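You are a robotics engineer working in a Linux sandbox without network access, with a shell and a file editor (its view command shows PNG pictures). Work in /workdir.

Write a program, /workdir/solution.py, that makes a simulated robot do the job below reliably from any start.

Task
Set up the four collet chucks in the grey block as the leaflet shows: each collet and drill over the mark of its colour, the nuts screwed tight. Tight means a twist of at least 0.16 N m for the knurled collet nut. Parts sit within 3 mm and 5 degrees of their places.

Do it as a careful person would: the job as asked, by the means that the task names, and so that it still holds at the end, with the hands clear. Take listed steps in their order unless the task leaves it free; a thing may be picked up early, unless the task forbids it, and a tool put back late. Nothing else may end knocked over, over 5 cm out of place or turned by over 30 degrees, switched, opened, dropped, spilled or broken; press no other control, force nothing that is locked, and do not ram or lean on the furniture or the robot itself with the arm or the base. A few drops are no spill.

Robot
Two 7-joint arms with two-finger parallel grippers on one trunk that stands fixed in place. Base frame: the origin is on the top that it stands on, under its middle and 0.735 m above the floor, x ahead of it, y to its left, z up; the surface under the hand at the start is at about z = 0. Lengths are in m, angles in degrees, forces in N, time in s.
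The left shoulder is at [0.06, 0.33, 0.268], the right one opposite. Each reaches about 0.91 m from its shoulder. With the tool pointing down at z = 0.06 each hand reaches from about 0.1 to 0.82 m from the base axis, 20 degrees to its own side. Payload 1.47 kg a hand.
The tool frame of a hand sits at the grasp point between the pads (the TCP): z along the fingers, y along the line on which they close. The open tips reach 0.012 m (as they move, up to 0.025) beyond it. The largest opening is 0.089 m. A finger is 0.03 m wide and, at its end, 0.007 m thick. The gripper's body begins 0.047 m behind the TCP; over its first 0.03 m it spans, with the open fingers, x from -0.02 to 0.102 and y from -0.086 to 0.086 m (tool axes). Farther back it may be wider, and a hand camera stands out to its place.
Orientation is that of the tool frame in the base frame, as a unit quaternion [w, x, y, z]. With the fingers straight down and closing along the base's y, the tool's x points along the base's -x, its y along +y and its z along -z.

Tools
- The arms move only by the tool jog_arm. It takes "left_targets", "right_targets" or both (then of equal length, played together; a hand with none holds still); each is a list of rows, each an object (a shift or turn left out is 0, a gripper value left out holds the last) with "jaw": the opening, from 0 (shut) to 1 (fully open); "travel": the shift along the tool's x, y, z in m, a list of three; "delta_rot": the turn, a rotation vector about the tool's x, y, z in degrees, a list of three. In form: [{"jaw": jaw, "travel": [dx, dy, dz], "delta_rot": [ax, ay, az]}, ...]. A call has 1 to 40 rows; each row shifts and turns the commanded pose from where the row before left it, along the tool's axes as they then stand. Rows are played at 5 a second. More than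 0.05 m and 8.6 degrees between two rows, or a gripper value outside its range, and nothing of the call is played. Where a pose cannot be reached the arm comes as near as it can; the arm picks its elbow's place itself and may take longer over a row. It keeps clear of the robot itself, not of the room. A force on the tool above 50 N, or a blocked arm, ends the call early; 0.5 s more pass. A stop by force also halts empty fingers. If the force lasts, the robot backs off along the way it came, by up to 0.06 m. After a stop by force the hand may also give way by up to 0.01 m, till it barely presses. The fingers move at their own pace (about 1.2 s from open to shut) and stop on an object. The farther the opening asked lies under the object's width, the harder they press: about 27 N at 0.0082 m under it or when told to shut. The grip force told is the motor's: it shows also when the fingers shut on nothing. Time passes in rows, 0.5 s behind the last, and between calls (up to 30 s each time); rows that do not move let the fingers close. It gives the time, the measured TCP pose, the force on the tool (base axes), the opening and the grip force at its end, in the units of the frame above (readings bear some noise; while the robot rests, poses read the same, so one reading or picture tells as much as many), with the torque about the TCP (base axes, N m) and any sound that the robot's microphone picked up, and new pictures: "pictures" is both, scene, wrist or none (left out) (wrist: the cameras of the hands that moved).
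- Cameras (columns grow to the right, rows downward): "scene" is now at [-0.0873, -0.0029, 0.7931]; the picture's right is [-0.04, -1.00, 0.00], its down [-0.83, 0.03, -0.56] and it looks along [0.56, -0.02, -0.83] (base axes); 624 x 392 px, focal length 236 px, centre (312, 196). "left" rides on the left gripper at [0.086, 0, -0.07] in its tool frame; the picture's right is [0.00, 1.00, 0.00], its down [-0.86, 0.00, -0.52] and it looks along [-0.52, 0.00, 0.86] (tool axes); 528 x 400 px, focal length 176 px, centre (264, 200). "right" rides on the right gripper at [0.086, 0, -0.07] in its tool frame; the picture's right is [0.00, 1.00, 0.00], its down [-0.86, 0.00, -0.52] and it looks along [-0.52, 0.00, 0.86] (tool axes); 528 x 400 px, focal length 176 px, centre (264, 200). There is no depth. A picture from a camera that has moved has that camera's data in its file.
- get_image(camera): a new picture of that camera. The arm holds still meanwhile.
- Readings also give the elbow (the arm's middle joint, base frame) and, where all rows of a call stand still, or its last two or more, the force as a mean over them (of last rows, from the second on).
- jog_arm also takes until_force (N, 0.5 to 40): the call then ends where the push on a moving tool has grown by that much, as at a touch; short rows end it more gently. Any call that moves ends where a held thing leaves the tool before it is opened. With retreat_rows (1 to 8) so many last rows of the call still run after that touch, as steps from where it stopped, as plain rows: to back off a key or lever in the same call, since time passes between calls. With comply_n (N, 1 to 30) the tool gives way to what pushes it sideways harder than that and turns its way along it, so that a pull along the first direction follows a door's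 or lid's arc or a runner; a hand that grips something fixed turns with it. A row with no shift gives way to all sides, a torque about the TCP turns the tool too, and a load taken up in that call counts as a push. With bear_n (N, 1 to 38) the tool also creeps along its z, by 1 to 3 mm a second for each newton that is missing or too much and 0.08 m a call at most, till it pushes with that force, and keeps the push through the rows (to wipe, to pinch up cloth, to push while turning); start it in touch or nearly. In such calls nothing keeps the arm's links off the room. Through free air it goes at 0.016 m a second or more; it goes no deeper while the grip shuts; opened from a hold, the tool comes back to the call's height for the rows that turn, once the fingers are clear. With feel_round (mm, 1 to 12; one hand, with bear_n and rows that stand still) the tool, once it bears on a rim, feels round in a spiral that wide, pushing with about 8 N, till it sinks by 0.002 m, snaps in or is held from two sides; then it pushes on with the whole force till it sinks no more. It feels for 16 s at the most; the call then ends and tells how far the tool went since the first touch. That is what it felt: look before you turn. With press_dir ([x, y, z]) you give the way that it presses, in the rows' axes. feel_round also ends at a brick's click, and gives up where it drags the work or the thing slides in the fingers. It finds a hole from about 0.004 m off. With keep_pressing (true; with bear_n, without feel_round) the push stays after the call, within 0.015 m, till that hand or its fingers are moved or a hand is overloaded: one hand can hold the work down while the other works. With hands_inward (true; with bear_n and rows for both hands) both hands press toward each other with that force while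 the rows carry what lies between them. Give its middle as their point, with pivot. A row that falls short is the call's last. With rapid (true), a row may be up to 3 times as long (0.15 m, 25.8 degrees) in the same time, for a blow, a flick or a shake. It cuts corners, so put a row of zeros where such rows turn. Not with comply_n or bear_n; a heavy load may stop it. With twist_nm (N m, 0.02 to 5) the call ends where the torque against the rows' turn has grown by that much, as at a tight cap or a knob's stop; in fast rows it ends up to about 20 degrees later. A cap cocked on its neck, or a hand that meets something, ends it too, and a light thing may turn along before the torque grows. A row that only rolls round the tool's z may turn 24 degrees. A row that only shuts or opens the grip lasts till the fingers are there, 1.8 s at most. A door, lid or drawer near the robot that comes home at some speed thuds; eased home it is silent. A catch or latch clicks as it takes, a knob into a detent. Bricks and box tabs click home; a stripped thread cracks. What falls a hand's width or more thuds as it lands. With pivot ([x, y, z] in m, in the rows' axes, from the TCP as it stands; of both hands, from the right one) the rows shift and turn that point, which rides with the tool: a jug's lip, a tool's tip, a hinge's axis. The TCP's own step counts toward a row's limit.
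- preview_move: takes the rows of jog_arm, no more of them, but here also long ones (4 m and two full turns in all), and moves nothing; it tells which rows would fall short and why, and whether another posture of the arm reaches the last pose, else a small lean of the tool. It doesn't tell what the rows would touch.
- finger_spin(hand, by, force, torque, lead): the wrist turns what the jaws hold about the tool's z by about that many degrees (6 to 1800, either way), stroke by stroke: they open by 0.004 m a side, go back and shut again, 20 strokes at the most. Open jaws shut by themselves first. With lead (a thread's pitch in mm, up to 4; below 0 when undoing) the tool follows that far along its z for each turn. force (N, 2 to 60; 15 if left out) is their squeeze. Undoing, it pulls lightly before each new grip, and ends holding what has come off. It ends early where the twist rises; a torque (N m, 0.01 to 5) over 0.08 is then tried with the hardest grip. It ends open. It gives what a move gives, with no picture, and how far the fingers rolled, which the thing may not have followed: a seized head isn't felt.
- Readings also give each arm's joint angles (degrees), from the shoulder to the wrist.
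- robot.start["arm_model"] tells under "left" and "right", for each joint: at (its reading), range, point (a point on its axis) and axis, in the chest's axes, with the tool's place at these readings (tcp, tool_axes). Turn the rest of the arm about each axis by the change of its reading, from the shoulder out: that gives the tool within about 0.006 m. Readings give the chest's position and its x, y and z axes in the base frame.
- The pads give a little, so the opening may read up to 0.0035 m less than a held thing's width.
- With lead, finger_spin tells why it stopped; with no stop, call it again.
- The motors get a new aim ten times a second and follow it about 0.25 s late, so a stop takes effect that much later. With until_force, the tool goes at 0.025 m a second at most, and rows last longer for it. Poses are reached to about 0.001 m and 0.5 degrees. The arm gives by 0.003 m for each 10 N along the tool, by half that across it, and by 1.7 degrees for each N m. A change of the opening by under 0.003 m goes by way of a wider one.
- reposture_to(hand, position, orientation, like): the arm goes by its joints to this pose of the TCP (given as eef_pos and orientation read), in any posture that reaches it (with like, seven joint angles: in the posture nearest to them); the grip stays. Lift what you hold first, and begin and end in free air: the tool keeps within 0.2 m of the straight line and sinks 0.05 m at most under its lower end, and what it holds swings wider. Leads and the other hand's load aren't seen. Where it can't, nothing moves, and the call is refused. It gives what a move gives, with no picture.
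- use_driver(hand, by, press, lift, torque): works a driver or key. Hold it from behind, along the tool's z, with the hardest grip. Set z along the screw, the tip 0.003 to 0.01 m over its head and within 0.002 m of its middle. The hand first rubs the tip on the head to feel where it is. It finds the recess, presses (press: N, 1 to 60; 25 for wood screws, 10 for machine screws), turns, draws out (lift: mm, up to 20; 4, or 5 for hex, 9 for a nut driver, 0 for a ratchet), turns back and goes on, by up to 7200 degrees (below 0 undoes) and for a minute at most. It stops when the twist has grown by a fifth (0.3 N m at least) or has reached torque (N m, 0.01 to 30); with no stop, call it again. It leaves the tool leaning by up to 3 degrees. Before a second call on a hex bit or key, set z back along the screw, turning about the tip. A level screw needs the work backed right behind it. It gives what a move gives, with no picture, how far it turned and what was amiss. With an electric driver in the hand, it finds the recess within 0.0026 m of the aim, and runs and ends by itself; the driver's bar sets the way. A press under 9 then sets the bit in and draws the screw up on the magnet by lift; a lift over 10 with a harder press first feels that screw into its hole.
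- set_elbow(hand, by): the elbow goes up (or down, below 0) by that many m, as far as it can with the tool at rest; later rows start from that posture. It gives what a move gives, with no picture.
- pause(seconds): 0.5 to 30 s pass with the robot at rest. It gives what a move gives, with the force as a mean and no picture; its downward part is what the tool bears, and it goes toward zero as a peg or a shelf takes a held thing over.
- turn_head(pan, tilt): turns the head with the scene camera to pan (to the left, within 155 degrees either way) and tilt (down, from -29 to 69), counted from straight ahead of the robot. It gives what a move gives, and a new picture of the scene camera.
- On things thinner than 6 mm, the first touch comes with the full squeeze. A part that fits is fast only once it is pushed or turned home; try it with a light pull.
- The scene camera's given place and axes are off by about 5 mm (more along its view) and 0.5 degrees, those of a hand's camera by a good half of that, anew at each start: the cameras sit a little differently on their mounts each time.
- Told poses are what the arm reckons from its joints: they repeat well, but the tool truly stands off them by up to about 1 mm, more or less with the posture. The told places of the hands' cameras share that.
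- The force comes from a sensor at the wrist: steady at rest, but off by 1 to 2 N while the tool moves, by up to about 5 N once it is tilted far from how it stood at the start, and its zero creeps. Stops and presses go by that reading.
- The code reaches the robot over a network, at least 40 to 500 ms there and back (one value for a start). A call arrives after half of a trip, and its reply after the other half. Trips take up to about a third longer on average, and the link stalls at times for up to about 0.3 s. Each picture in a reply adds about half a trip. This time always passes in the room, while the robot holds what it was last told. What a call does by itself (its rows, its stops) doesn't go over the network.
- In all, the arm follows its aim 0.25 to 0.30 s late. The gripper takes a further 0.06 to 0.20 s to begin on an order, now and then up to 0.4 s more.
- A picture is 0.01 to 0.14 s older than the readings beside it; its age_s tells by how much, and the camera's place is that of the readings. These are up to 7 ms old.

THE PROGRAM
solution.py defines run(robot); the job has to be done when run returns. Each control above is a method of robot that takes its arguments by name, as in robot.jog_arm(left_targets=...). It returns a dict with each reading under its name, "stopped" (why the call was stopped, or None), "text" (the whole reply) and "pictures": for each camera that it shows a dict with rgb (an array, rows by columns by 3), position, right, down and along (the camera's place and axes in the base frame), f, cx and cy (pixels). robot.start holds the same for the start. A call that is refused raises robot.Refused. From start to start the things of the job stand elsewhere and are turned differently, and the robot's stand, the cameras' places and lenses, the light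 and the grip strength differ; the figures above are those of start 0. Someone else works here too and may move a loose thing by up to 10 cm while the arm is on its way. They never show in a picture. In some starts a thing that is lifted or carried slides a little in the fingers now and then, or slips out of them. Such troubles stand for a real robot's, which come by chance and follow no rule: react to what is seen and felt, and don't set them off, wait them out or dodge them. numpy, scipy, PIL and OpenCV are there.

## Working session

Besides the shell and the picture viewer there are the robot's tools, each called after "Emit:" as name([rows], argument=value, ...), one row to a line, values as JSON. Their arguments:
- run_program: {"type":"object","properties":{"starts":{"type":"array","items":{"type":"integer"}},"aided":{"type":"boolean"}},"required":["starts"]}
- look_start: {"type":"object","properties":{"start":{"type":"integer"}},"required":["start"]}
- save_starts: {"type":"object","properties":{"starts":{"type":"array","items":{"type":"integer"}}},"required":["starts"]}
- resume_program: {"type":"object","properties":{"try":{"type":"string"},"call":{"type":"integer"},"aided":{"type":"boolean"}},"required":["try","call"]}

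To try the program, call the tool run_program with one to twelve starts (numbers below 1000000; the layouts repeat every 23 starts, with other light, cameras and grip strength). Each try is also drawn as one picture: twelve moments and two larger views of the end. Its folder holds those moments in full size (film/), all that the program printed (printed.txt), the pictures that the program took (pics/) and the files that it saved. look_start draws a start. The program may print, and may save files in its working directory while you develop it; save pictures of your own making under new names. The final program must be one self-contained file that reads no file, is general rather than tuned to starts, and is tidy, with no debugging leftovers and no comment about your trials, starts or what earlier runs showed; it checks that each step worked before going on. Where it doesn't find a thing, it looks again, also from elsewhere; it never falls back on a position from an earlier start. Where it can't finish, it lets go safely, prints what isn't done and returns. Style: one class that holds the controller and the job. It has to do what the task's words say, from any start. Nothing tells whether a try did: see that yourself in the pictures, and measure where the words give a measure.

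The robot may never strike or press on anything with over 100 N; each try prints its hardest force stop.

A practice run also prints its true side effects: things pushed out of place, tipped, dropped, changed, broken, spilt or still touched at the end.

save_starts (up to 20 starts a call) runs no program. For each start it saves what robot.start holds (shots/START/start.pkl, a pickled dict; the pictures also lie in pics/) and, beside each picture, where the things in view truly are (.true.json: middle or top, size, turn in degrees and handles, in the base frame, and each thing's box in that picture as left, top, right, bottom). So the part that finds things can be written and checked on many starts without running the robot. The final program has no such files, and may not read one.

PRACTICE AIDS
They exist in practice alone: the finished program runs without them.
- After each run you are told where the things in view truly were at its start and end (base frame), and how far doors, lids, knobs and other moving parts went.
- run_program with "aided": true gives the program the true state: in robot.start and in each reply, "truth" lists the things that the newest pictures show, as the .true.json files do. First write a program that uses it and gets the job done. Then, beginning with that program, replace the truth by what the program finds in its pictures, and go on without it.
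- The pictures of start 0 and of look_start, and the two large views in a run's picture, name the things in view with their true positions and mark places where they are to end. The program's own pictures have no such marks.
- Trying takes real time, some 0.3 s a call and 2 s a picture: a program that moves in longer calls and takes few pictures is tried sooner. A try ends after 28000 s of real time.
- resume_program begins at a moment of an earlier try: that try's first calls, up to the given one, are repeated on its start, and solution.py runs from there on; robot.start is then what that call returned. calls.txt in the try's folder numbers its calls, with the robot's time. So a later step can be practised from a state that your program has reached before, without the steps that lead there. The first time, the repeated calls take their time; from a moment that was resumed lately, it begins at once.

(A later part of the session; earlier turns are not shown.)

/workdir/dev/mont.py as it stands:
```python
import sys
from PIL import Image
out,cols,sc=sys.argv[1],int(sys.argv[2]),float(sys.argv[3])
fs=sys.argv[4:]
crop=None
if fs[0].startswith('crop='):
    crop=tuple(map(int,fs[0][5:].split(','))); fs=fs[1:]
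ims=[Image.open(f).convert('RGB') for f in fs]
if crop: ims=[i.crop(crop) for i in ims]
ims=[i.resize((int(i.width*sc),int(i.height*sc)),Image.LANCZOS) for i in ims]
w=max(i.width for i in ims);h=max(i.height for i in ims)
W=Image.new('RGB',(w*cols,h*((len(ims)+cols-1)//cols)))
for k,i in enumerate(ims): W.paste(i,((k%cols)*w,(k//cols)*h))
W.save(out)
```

```bash
cd /workdir/runs/005_start0; ls pics/*.png | tr '\n' ' '; grep "^go" printed.txt | cut -c1-150 | head -24; python - <<'E'
from PIL import Image
import glob
fs=sorted(glob.glob('pics/*_left.png'))[1:]
W=Image.new('RGB',(1900,1440))
for k,i in enumerate([0,2,3,5]):
    W.paste(Image.open(fs[i]).rotate(180).resize((950,720),Image.LANCZOS),((k%2)*950,(k//2)*720))
W.save('/workdir/pics/a.png')
for k,i in enumerate([6,7,9,10]):
    W.paste(Image.open(fs[i]).resize((950,720),Image.LANCZOS),((k%2)*950,(k//2)*720))
W.save('/workdir/pics/b.png')
for k,i in enumerate([11,12,13,14]):
    W.paste(Image.open(fs[i]).resize((950,720),Image.LANCZOS),((k%2)*950,(k//2)*720))
W.save('/workdir/pics/c.png')
E
```

```text
pics/000_left.png pics/000_right.png pics/000_scene.png pics/005_left.png pics/007_left.png pics/010_left.png pics/012_left.png pics/015_left.png pics/017_left.png pics/019_left.png pics/022_left.png pics/024_left.png pics/026_left.png pics/029_left.png pics/031_left.png pics/033_left.png pics/037_left.png pics/041_left.png pics/046_right.png pics/048_right.png pics/051_right.png pics/053_scene.png go [0.45 0.1  0.27] | t 3.1 [0.4506, 0.1003, 0.2701] [ 0.2  0.  89.9] F [-0.2, 0.0, 0.0] T [0.01, -0.03, 0.0] gap 0.0888 0.0 j7 -60.1 stop None 
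go [0.45 0.1  0.27] | t 6.4 [0.4494, 0.0989, 0.2708] [ -0.    0.2 179.1] F [0.0, 0.1, 0.0] T [-0.02, 0.0, -0.01] gap 0.0888 0.0 j7 29.2 stop None 
go [0.29 0.16 0.27] | t 8.4 [0.2904, 0.1608, 0.2701] [  0.  -28.  178.9] F [0.1, -0.2, 0.0] T [0.03, 0.01, -0.01] gap 0.0888 0.1 j7 22.0 stop None 
go [0.29 0.05 0.27] | t 11.1 [0.2899, 0.0511, 0.2701] [  0.  -28.1 178.9] F [-0.2, 0.0, -0.2] T [0.01, -0.02, -0.01] gap 0.0888 0.1 j7 34.2 stop None 
go [ 0.29 -0.04  0.27] | t 13.1 [0.2903, -0.0405, 0.2695] [ -0.2 -28.1 178.9] F [0.0, 0.1, 0.0] T [-0.01, 0.01, 0.0] gap 0.0888 0.1 j7 44.6 stop None 
go [ 0.32 -0.04  0.17] | t 15.8 [0.32, -0.0405, 0.1706] [ -0.  -14.8 179.3] F [-0.2, 0.0, 0.1] T [0.01, -0.03, 0.0] gap 0.0888 0.0 j7 45.3 stop None 
go [0.32 0.05 0.17] | t 17.8 [0.3206, 0.0499, 0.1692] [  0.3 -15.1 178.7] F [-0.2, -0.3, 0.2] T [0.05, -0.04, -0.01] gap 0.0888 0.0 j7 33.9 stop None 
go [0.32 0.16 0.17] | t 19.6 [0.3189, 0.1604, 0.1699] [  0.3 -15.1 179.1] F [0.1, 0.3, 0.0] T [-0.03, 0.02, 0.0] gap 0.0888 0.0 j7 21.7 stop None 
go [0.39 0.05 0.13] | t 21.8 [0.3905, 0.0496, 0.1298] [ -0.6  -0.  178.9] F [-0.4, 0.0, 0.0] T [0.0, -0.05, 0.0] gap 0.0888 0.0 j7 40.2 stop None 
go [0.39  0.13  0.095] | t 23.8 [0.3896, 0.1299, 0.0949] [1.000e-01 1.000e-01 1.791e+02] F [-0.2, -0.1, 0.0] T [-0.01, -0.03, -0.01] gap 0.0888 0.1 j7
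go [0.39  0.    0.095] | t 25.9 [0.3899, -0.0005, 0.0949] [  0.    0.  179.1] F [-0.3, -0.1, 0.0] T [0.01, -0.03, -0.01] gap 0.0888 0.1 j7 48.1 stop N
go [0.5   0.05  0.095] | t 27.9 [0.4999, 0.0505, 0.0943] [ 2.000e-01 -1.000e-01  1.791e+02] F [-0.4, -0.1, 0.3] T [0.0, -0.05, 0.0] gap 0.0888 0.1 j7 
go [0.53  0.04  0.045] | t 29.6 [0.5309, 0.0402, 0.0465] [-0.000e+00  1.000e-01  1.789e+02] F [0.3, 0.1, 0.2] T [-0.02, 0.04, 0.0] gap 0.0888 0.1 j7 3
go [0.539 0.255 0.06 ] | t 32.1 [0.5386, 0.2542, 0.0596] [ -0.    0.2 178.6] F [0.1, -0.2, -0.2] T [0.03, 0.01, 0.0] gap 0.0888 0.0 j7 10.5 stop None 
go [0.58 0.28 0.02] | t 33.9 [0.5803, 0.2816, 0.02] [-1.000e-01 -3.000e-01  1.792e+02] F [-0.2, 0.1, -0.1] T [-0.01, -0.03, 0.0] gap 0.0888 0.1 j7 8.1
go [0.58 0.28 0.14] | t 36.0 [0.5787, 0.279, 0.14] [-0.000e+00  1.000e-01  1.792e+02] F [-0.2, 0.3, -0.2] T [-0.05, -0.03, -0.01] gap 0.0888 0.0 j7 6.
go [0.37 0.3  0.14] | t 38.1 [0.3698, 0.3002, 0.1396] [  -0.     0.4 -154. ] F [-0.5, -0.1, -0.1] T [0.02, -0.06, 0.0] gap 0.0888 0.1 j7 28.8 stop Non
go [0.42  0.325 0.14 ] | t 40.5 [0.4201, 0.3246, 0.1403] [ 1.00e-01 -5.00e-01 -1.54e+02] F [-0.2, 0.1, 0.0] T [-0.02, -0.04, 0.0] gap 0.0888 0.0 j7 25
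go [0.42  0.325 0.09 ] | t 42.6 [0.4209, 0.3253, 0.0898] [-1.00e-01  0.00e+00 -1.54e+02] F [-0.3, -0.2, 0.2] T [0.01, -0.05, 0.0] gap 0.0888 0.1 j7 26
go [0.42  0.325 0.2  ] | t 44.8 [0.4194, 0.3248, 0.2005] [-1.000e-01  5.000e-01  1.798e+02] F [-0.3, -0.2, 0.2] T [0.03, -0.04, -0.01] gap 0.0888 0.0 
go [ 0.44 -0.24  0.2 ] | t 46.4 [0.3892, -0.2692, 0.3187] [-0.3  0.4 18.6] F [-0.1, -0.1, 0.4] T [0.01, -0.01, 0.0] gap 0.0888 0.0 j7 -173.7 stop stop
go [ 0.42 -0.26  0.14] | t 48.3 [0.3898, -0.2705, 0.3182] [-0.4  0.5 18.8] F [-0.1, 0.0, 0.4] T [0.0, -0.02, 0.01] gap 0.0888 0.1 j7 -175.4 stop stopp
go [ 0.496 -0.284  0.12 ] | t 50.8 [0.3944, -0.2768, 0.3163] [-1.2  0.7 19.9] F [-0.3, -0.2, 0.3] T [0.03, -0.06, 0.02] gap 0.0888 0.0 j7 -175.3 stop 
go [ 0.55 -0.27  0.12] | t 52.3 [0.3951, -0.2787, 0.3155] [-1.2  0.9 19.7] F [0.0, -0.1, 0.3] T [0.01, 0.0, 0.01] gap 0.0888 0.0 j7 -175.3 stop stoppe
```

View /workdir/pics/a.png

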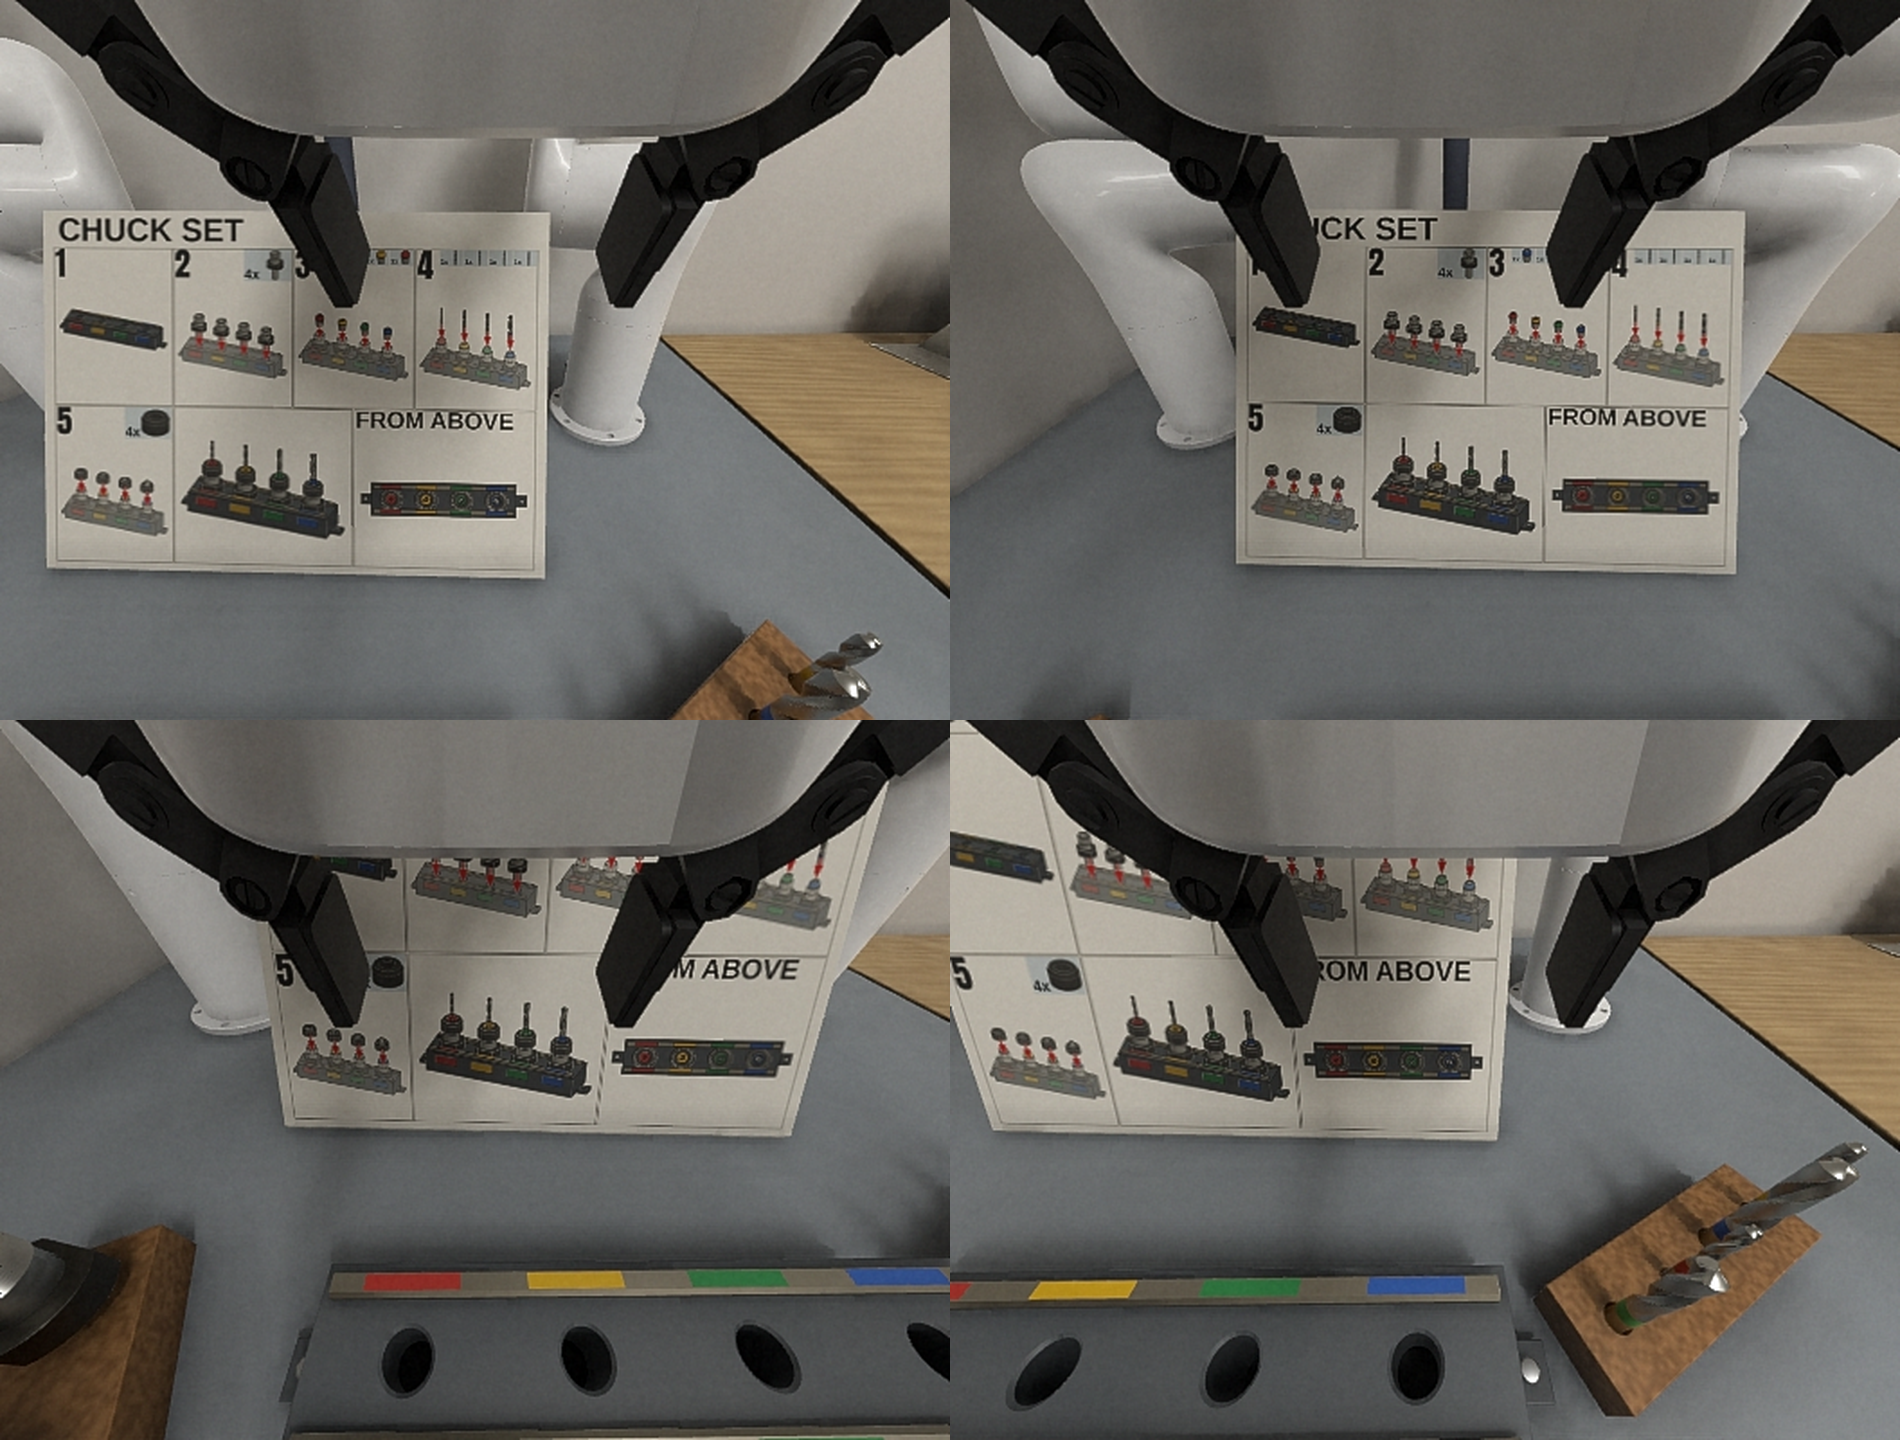

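View /workdir/pics/b.png

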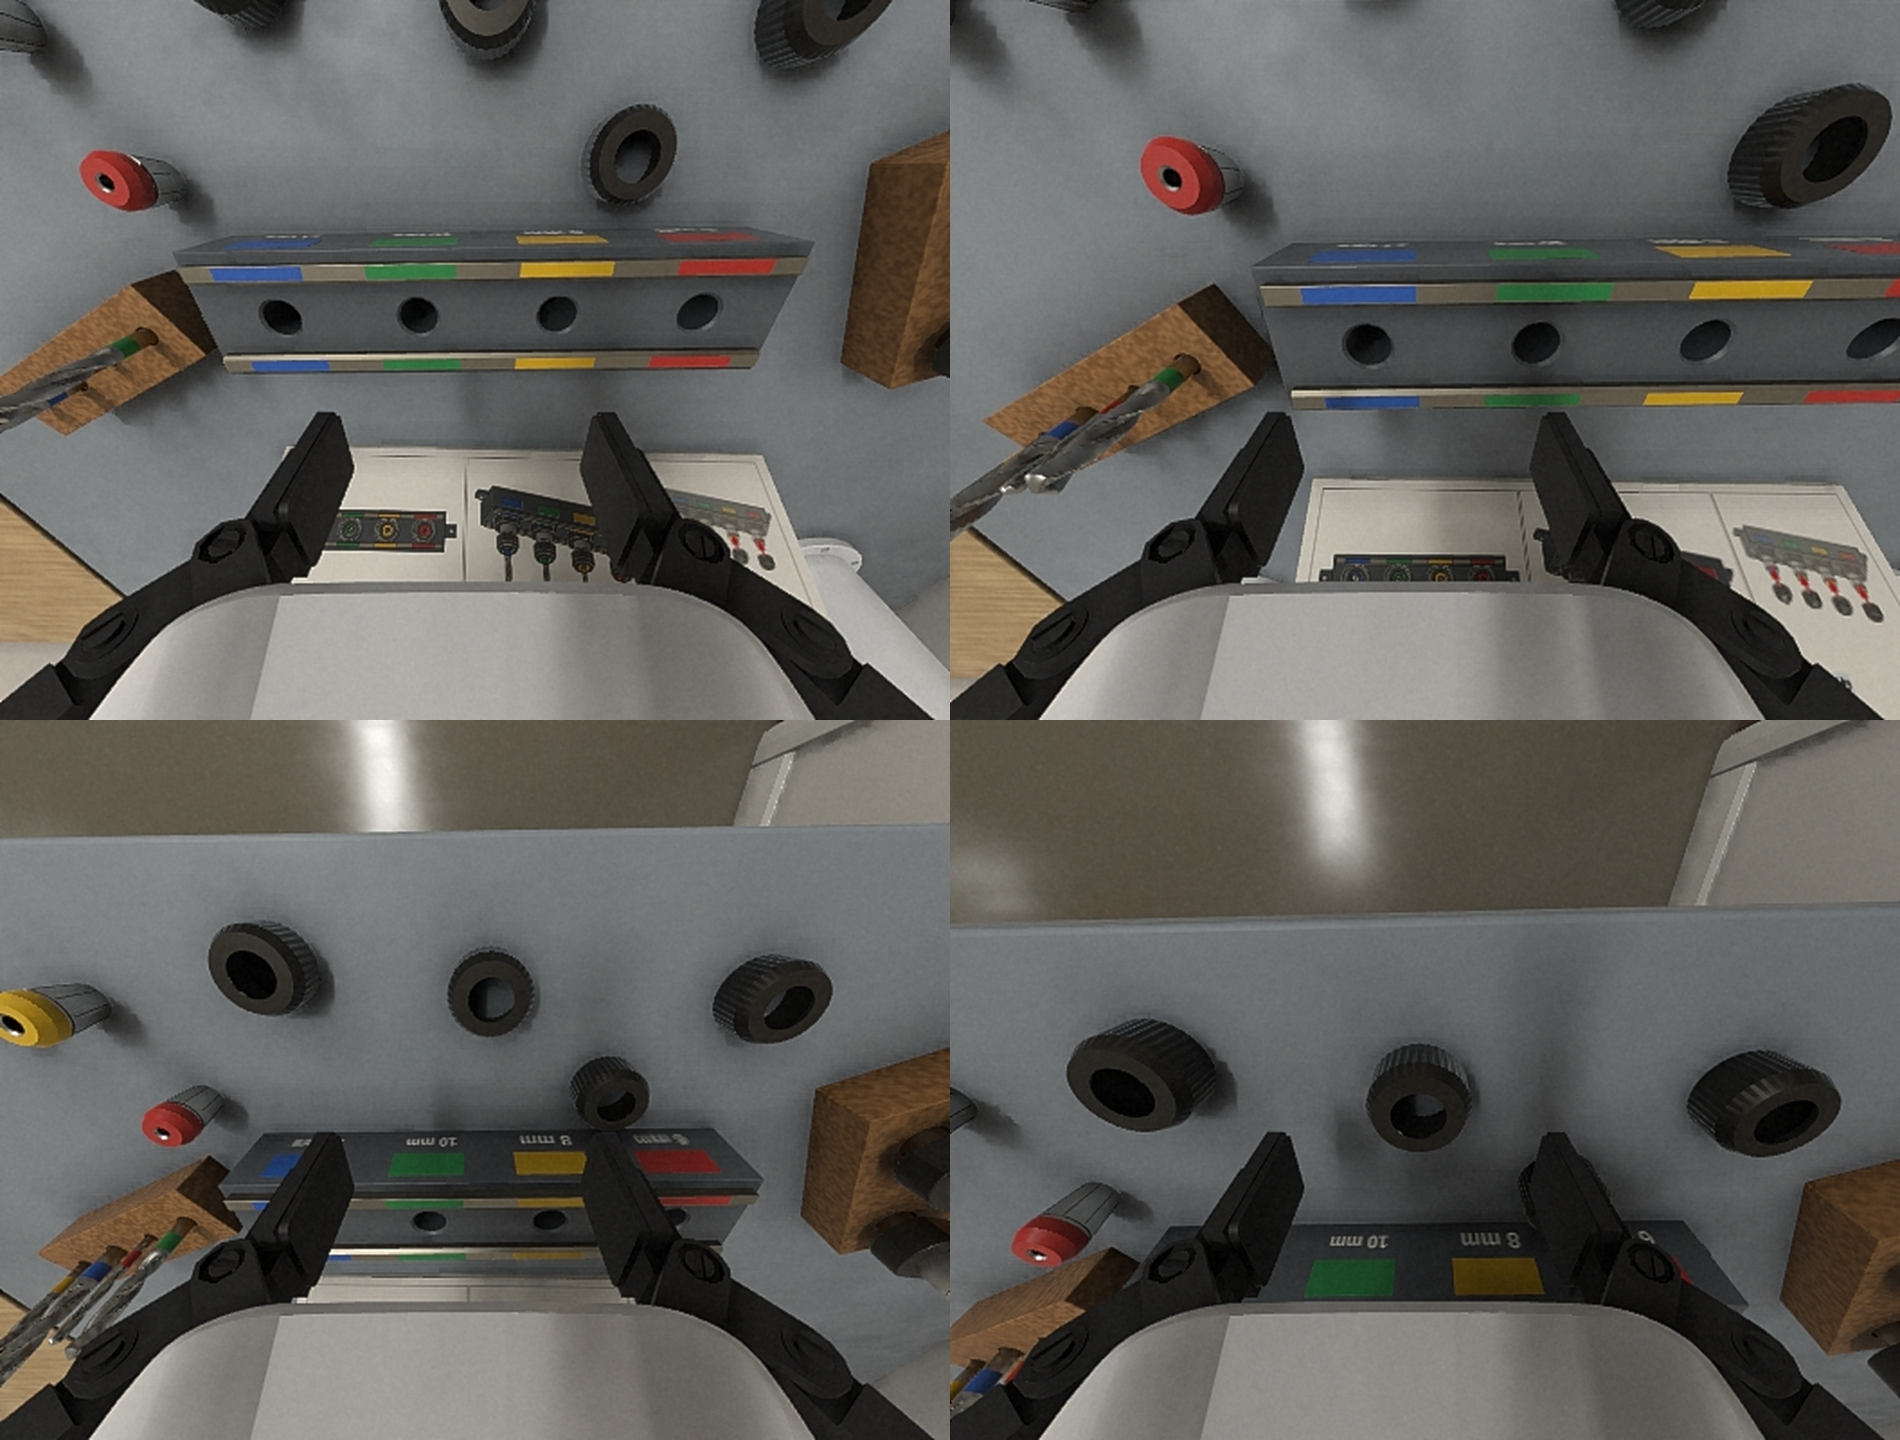

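View /workdir/pics/c.png

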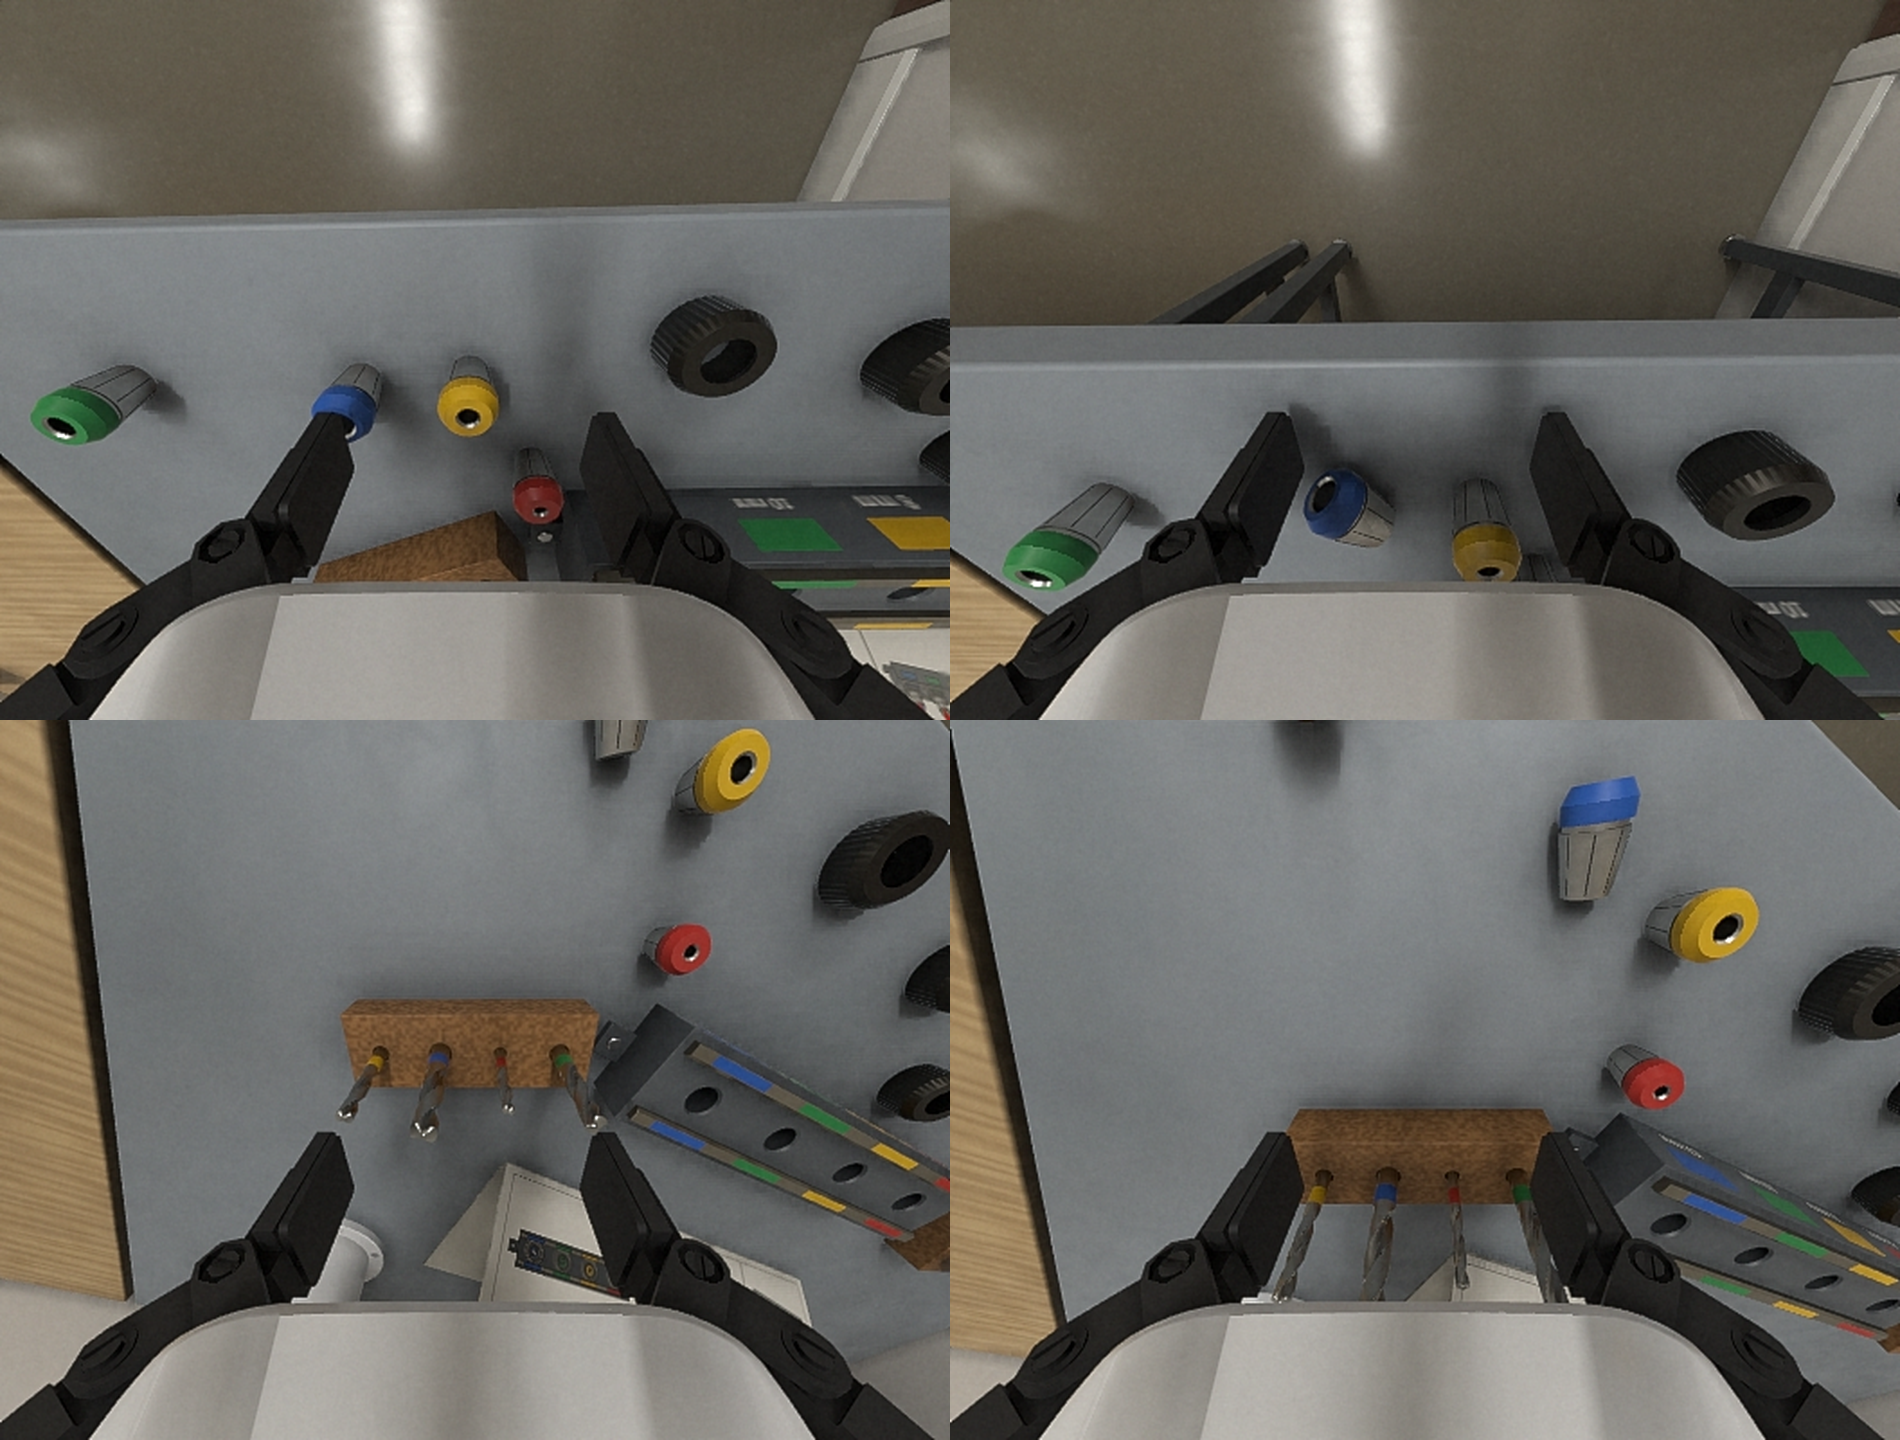

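```bash
cd /workdir; cat > dev/tri.py <<'E'
import pickle,glob,numpy as np,cv2
from scipy.optimize import least_squares
from scipy.spatial.transform import Rotation as Rot
def load(d):
    out=[]
    for f in sorted(glob.glob(d+'/p*.pkl')):
        r,l=pickle.load(open(f,'rb'))
        (h,p),=r['pictures'].items(); p['hand']=h;p['last']=l;p['truth']=r.get('truth');p['file']=f
        out.append(p)
    return out
def cam(p,c=np.zeros(7)):
    R=np.array([p['right'],p['down'],p['along']]).T
    return p['position']+R@c[:3],R@Rot.from_rotvec(c[3:6]).as_matrix()
def proj(p,X,c=np.zeros(8)):
    o,R=cam(p,c); q=(np.asarray(X)-o)@R
    n=q[...,:2]/q[...,2:]
    n=n*(1+c[6]+c[7]*(n**2).sum(-1,keepdims=True))
    return n*p['f']+[p['cx']-.5,p['cy']-.5]
def back(p,uv,z,c=np.zeros(8)):
    o,R=cam(p,c); uv=np.asarray(uv,float)
    d=np.concatenate([(uv-[p['cx']-.5,p['cy']-.5])/p['f'],np.ones(uv.shape[:-1]+(1,))],-1)@R.T
    return o+d*((z-o[2])/d[...,2:])
def ortho(p,ctr,z,w,h,res=0.00025,yaw=0,c=np.zeros(8)):
    a,b=np.meshgrid(np.arange(-w/2,w/2,res),np.arange(-h/2,h/2,res))
    s,k=np.sin(np.radians(yaw)),np.cos(np.radians(yaw))
    X=np.stack([ctr[0]+a*k+b*s,ctr[1]+a*s-b*k,z+0*a],-1)
    uv=proj(p,X,c).astype(np.float32)
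    return cv2.remap(p['rgb'],uv[...,0],uv[...,1],cv2.INTER_CUBIC)
E
cat > /tmp/a.py <<'E'
import sys; sys.path.insert(0,'/workdir/dev')
from tri import *
P=load('runs/005_start0')
def tri(obs):
    r=least_squares(lambda X:np.concatenate([proj(P[i],X)-np.array(uv)/1.8 for i,uv in obs]),[.4,0,.05]); return r.x.round(4),r.fun.round(1)
print('hole blue',tri([(6,(281,316)),(7,(1367-950,344)),(5,(950-(1418-950),720-(1367-720)))]))
print('hole green',tri([(6,(418,315)),(7,(1536-950,342)),(5,(950-(1232-950),720-(1368-720))),(9,(429,1221-720))]))
print('hole yel',tri([(6,(556,313)),(7,(1705-950,340)),(5,(950-(1044-950),720-(1371-720))),(3,(950-588,720-(1360-720)))]))
print('hole red',tri([(6,(698,311)),(3,(950-407,720-(1362-720)))]))
print('mark green far',tri([(6,(411,271)),(7,(1555-950,293))]))
print('mark green near',tri([(6,(421,365)),(7,(1532-950,401)),(5,(950-(1250-950),720-(1288-720)))]))
print('drill hole g',tri([(13,(560,1053-720)),(14,(1517-950,1179-720)),(7,(1185-950,365))]))
print('drill band g',tri([(13,(564,1060-720)),(14,(1523-950,1194-720)),(7,(1167-950,378))]))
for p in P:
    print([ (t['name'],t['centre'],t['size'],t['yaw']) for t in p['truth'] if not any(k in t['name'] for k in('collet','drill')) or 'stand' in t['name']])
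E
python /tmp/a.py
```

```text
hole blue (array([0.4076, 0.1563, 0.0377]), array([ 0.5,  0.6,  0.4,  0.2, -0.7, -0.6]))
hole green (array([0.4073, 0.0805, 0.0385]), array([ 0.4,  0.8,  0.4,  0.9, -1. , -1.2,  0.6, -0.2]))
hole yel (array([0.4075, 0.0054, 0.0392]), array([ 0.7,  0.9,  0.8,  0.9, -1.4, -1.6,  0.1,  0. ]))
hole red (array([ 0.4073, -0.0703,  0.0376]), array([-0.3,  0.4,  0.2, -0.3]))
mark green far (array([0.4337, 0.0801, 0.046 ]), array([-0.1,  0.5,  0. , -0.4]))
mark green near (array([0.3807, 0.0804, 0.0465]), array([ 0.4,  0.3,  0.3,  0.4, -0.6, -0.6]))
drill hole g (array([0.3917, 0.251 , 0.029 ]), array([ 0.1, -0.2,  0.4, -0.9, -0. ,  1. ]))
drill band g (array([0.3924, 0.2516, 0.0408]), array([ 0.4, -0. , -0.1, -0.6, -0. ,  0.6]))
[('leaflet', [0.168, 0.01, 0.133], [0.42, 0.193, 0.265], 88.0)]
[('leaflet', [0.168, 0.01, 0.133], [0.42, 0.193, 0.265], 88.0)]
[('leaflet', [0.168, 0.01, 0.133], [0.42, 0.193, 0.265], 88.0)]
[('leaflet', [0.168, 0.01, 0.133], [0.42, 0.193, 0.265], 88.0)]
[]
[]
[('leaflet', [0.168, 0.01, 0.133], [0.42, 0.193, 0.265], 88.0)]
[]
[('leaflet', [0.168, 0.01, 0.133], [0.42, 0.193, 0.265], 88.0)]
[]
[]
[]
[]
[]
[]
[]
[]
[]
```

View /workdir/runs/005_start0/pics/053_scene.png

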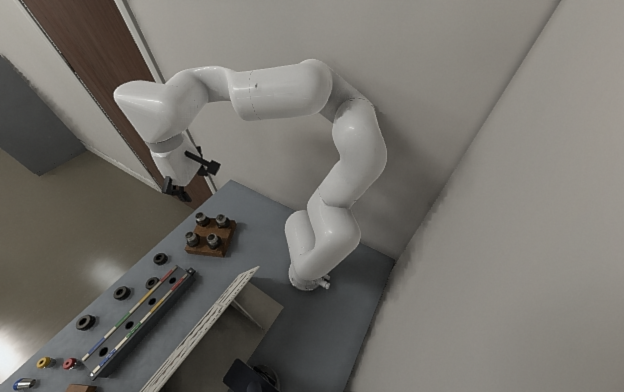

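```bash
cd /workdir; cat > /tmp/a.py <<'E'
import sys; sys.path.insert(0,'/workdir/dev')
from tri import *
r=pickle.load(open('runs/005_start0/head.pkl','rb')); p=r['pictures']['scene']
print(back(p,[(232,180),(395,261),(346,391),(0,385)],0).round(3))
for s in range(23):
    d=pickle.load(open(f'shots/{s}/start.pkl','rb'))
    print(s,d['right_eef_pos'],np.round(d['right_joint angles']).astype(int),np.round(d['right_elbow'],2),np.round(d['left_joint angles']).astype(int),[d['pictures'][c]['f'] for c in ('scene','left','right')])
for s in range(4):
    d=pickle.load(open(f'shots/{s}/start.pkl','rb'))
    for h in('left','right'):
        p=d['pictures'][h]; w,x,y,z=d[h+'_orientation'];R=Rot.from_quat([x,y,z,w]).as_matrix()
        print((R.T@(p['position']-d[h+'_eef_pos'])).round(4),(R.T@p['along']).round(4),p['cx'],p['cy'])
E
python /tmp/a.py; python dev/mont.py pics/a.png 4 0.9 shots/{1,2,3,4,5,6,7,8}/pics/000_{left,right}.png
```

```text
[[ 0.594 -0.542  0.   ]
 [-0.191 -0.538  0.   ]
 [-0.194 -0.121  0.   ]
 [ 0.6    0.334  0.   ]]
0 [0.3732, -0.2736, 0.3513] [  39  -34  -20  125  -11   87 -158] [-0.02 -0.42  0.54] [  26   -4    4  114    0   69 -150] [236.2, 176.4, 176.4]
1 [0.3738, -0.2728, 0.3223] [  35  -33  -18  130  -10   82 -159] [-0.03 -0.41  0.54] [  35  -10    5  117    1   73 -141] [293.5, 176.4, 176.4]
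2 [0.2922, -0.2599, 0.2677] [  26  -49   -7  149   -5   80 -157] [-0.1  -0.42  0.5 ] [  34  -10    5  114    1   76 -141] [253.3, 176.4, 176.4]
3 [0.4041, -0.2893, 0.2826] [  42  -30  -28  132  -14   75 -160] [-0.   -0.42  0.55] [  33  -11    6  120    1   71 -142] [257.7, 176.4, 176.4]
4 [0.4187, -0.3318, 0.257] [-58 -36  48 133  27  75 155] [ 0.02 -0.19  0.53] [  29    0    4  112    0   68 -147] [322.6, 176.4, 176.4]
5 [0.3339, -0.2046, 0.3476] [  37  -35   -9  128   -5   86 -150] [-0.03 -0.41  0.54] [  28   -4    2  113    0   71 -149] [258.1, 176.4, 176.4]
6 [0.4238, -0.36, 0.3356] [-59 -32  41 120  20  85 155] [ 0.03 -0.21  0.54] [  19   18   21   86   -6   77 -139] [265.6, 176.4, 176.4]
7 [0.5497, -0.3301, 0.3302] [ 104  -29  -85   96  -28   87 -159] [ 0.14 -0.45  0.53] [  32   10    9   88   -2   82 -139] [240.0, 176.4, 176.4]
8 [0.3641, -0.2865, 0.3369] [  35  -36  -19  129  -11   86 -160] [-0.04 -0.42  0.54] [   4   20   34   85  -11   79 -142] [250.4, 176.4, 176.4]
9 [0.5498, -0.3301, 0.3124] [ 105  -36  -82   99  -36   88 -153] [ 0.15 -0.48  0.51] [  40    5   10   98   -1   78 -130] [256.8, 176.4, 176.4]
10 [0.4348, -0.4047, 0.27] [-10 -18  -1 128   0  70 169] [ 0.02 -0.32  0.56] [  29    1    4  114    0   65 -146] [311.0, 176.4, 176.4]
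11 [0.4865, -0.4107, 0.2986] [-57 -12  42 115   8  75 162] [ 0.08 -0.29  0.56] [  48  -16  -10  113   -3   82 -141] [244.3, 176.4, 176.4]
12 [0.3491, -0.3039, 0.351] [  29  -38  -16  128  -10   89 -163] [-0.06 -0.41  0.53] [  11   19   28   82   -9   81 -141] [274.7, 176.4, 176.4]
13 [0.4136, -0.3293, 0.2822] [  35  -28  -28  131  -14   74 -167] [-0.01 -0.41  0.55] [  32   -8    8  108    1   80 -140] [284.0, 176.4, 176.4]
14 [0.4847, -0.4399, 0.266] [-59 -10  42 118   7  69 160] [ 0.08 -0.3   0.56] [  43  -17    5  112    1   85 -133] [268.4, 176.4, 176.4]
15 [0.386, -0.4063, 0.3508] [-59 -34  32 122  18  88 148] [ 0.02 -0.2   0.53] [  34   18   14   85   -4   77 -131] [237.4, 176.4, 176.4]
16 [0.405, -0.32, 0.3206] [-52 -37  39 126  22  85 159] [-0.   -0.2   0.53] [  43  -17    4  111    1   85 -133] [257.2, 176.4, 176.4]
17 [0.3005, -0.2514, 0.266] [  27  -46   -6  148   -5   78 -157] [-0.1  -0.41  0.51] [  42  -12   -3  117   -1   75 -141] [302.1, 176.4, 176.4]
18 [0.2857, -0.268, 0.2786] [  23  -51   -5  148   -4   82 -160] [-0.12 -0.41  0.5 ] [  29    6    9   98   -1   76 -142] [258.4, 176.4, 176.4]
19 [0.4787, -0.3857, 0.2932] [-60 -16  46 118  12  74 162] [ 0.07 -0.27  0.56] [   9   10   22   86   -4   85 -150] [241.7, 176.4, 176.4]
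20 [0.3398, -0.3146, 0.3618] [  29  -40  -16  128  -10   91 -164] [-0.07 -0.42  0.53] [  24    4   14  103   -1   73 -143] [283.6, 176.4, 176.4]
21 [0.3371, -0.3178, 0.3607] [  65  -54  -34  126  -28  100 -142] [-0.   -0.53  0.48] [  26   12   18   91   -4   78 -136] [244.7, 176.4, 176.4]
22 [0.3576, -0.3965, 0.3305] [-54 -40  28 130  18  87 148] [-0.01 -0.19  0.52] [  32   -8    8  117    1   71 -140] [293.1, 176.4, 176.4]
[ 0.0864  0.0004 -0.0685] [-5.173e-01 -5.000e-04  8.558e-01] 264.0 200.0
[ 0.0861  0.0001 -0.0705] [-5.169e-01 -7.000e-04  8.561e-01] 264.0 200.0
[ 0.0868 -0.0002 -0.0684] [-5.166e-01  7.000e-04  8.562e-01] 264.0 200.0
[ 0.086   0.0001 -0.0703] [-5.165e-01  4.000e-04  8.563e-01] 264.0 200.0
[ 0.0867 -0.0001 -0.0687] [-5.170e-01  2.000e-04  8.559e-01] 264.0 200.0
[ 0.0864  0.0001 -0.0701] [-5.176e-01 -1.000e-04  8.556e-01] 264.0 200.0
[ 0.086  -0.0005 -0.0685] [-0.5154  0.0015  0.857 ] 264.0 200.0
[ 0.0866  0.0001 -0.0702] [-0.5156  0.0014  0.8568] 264.0 200.0
```

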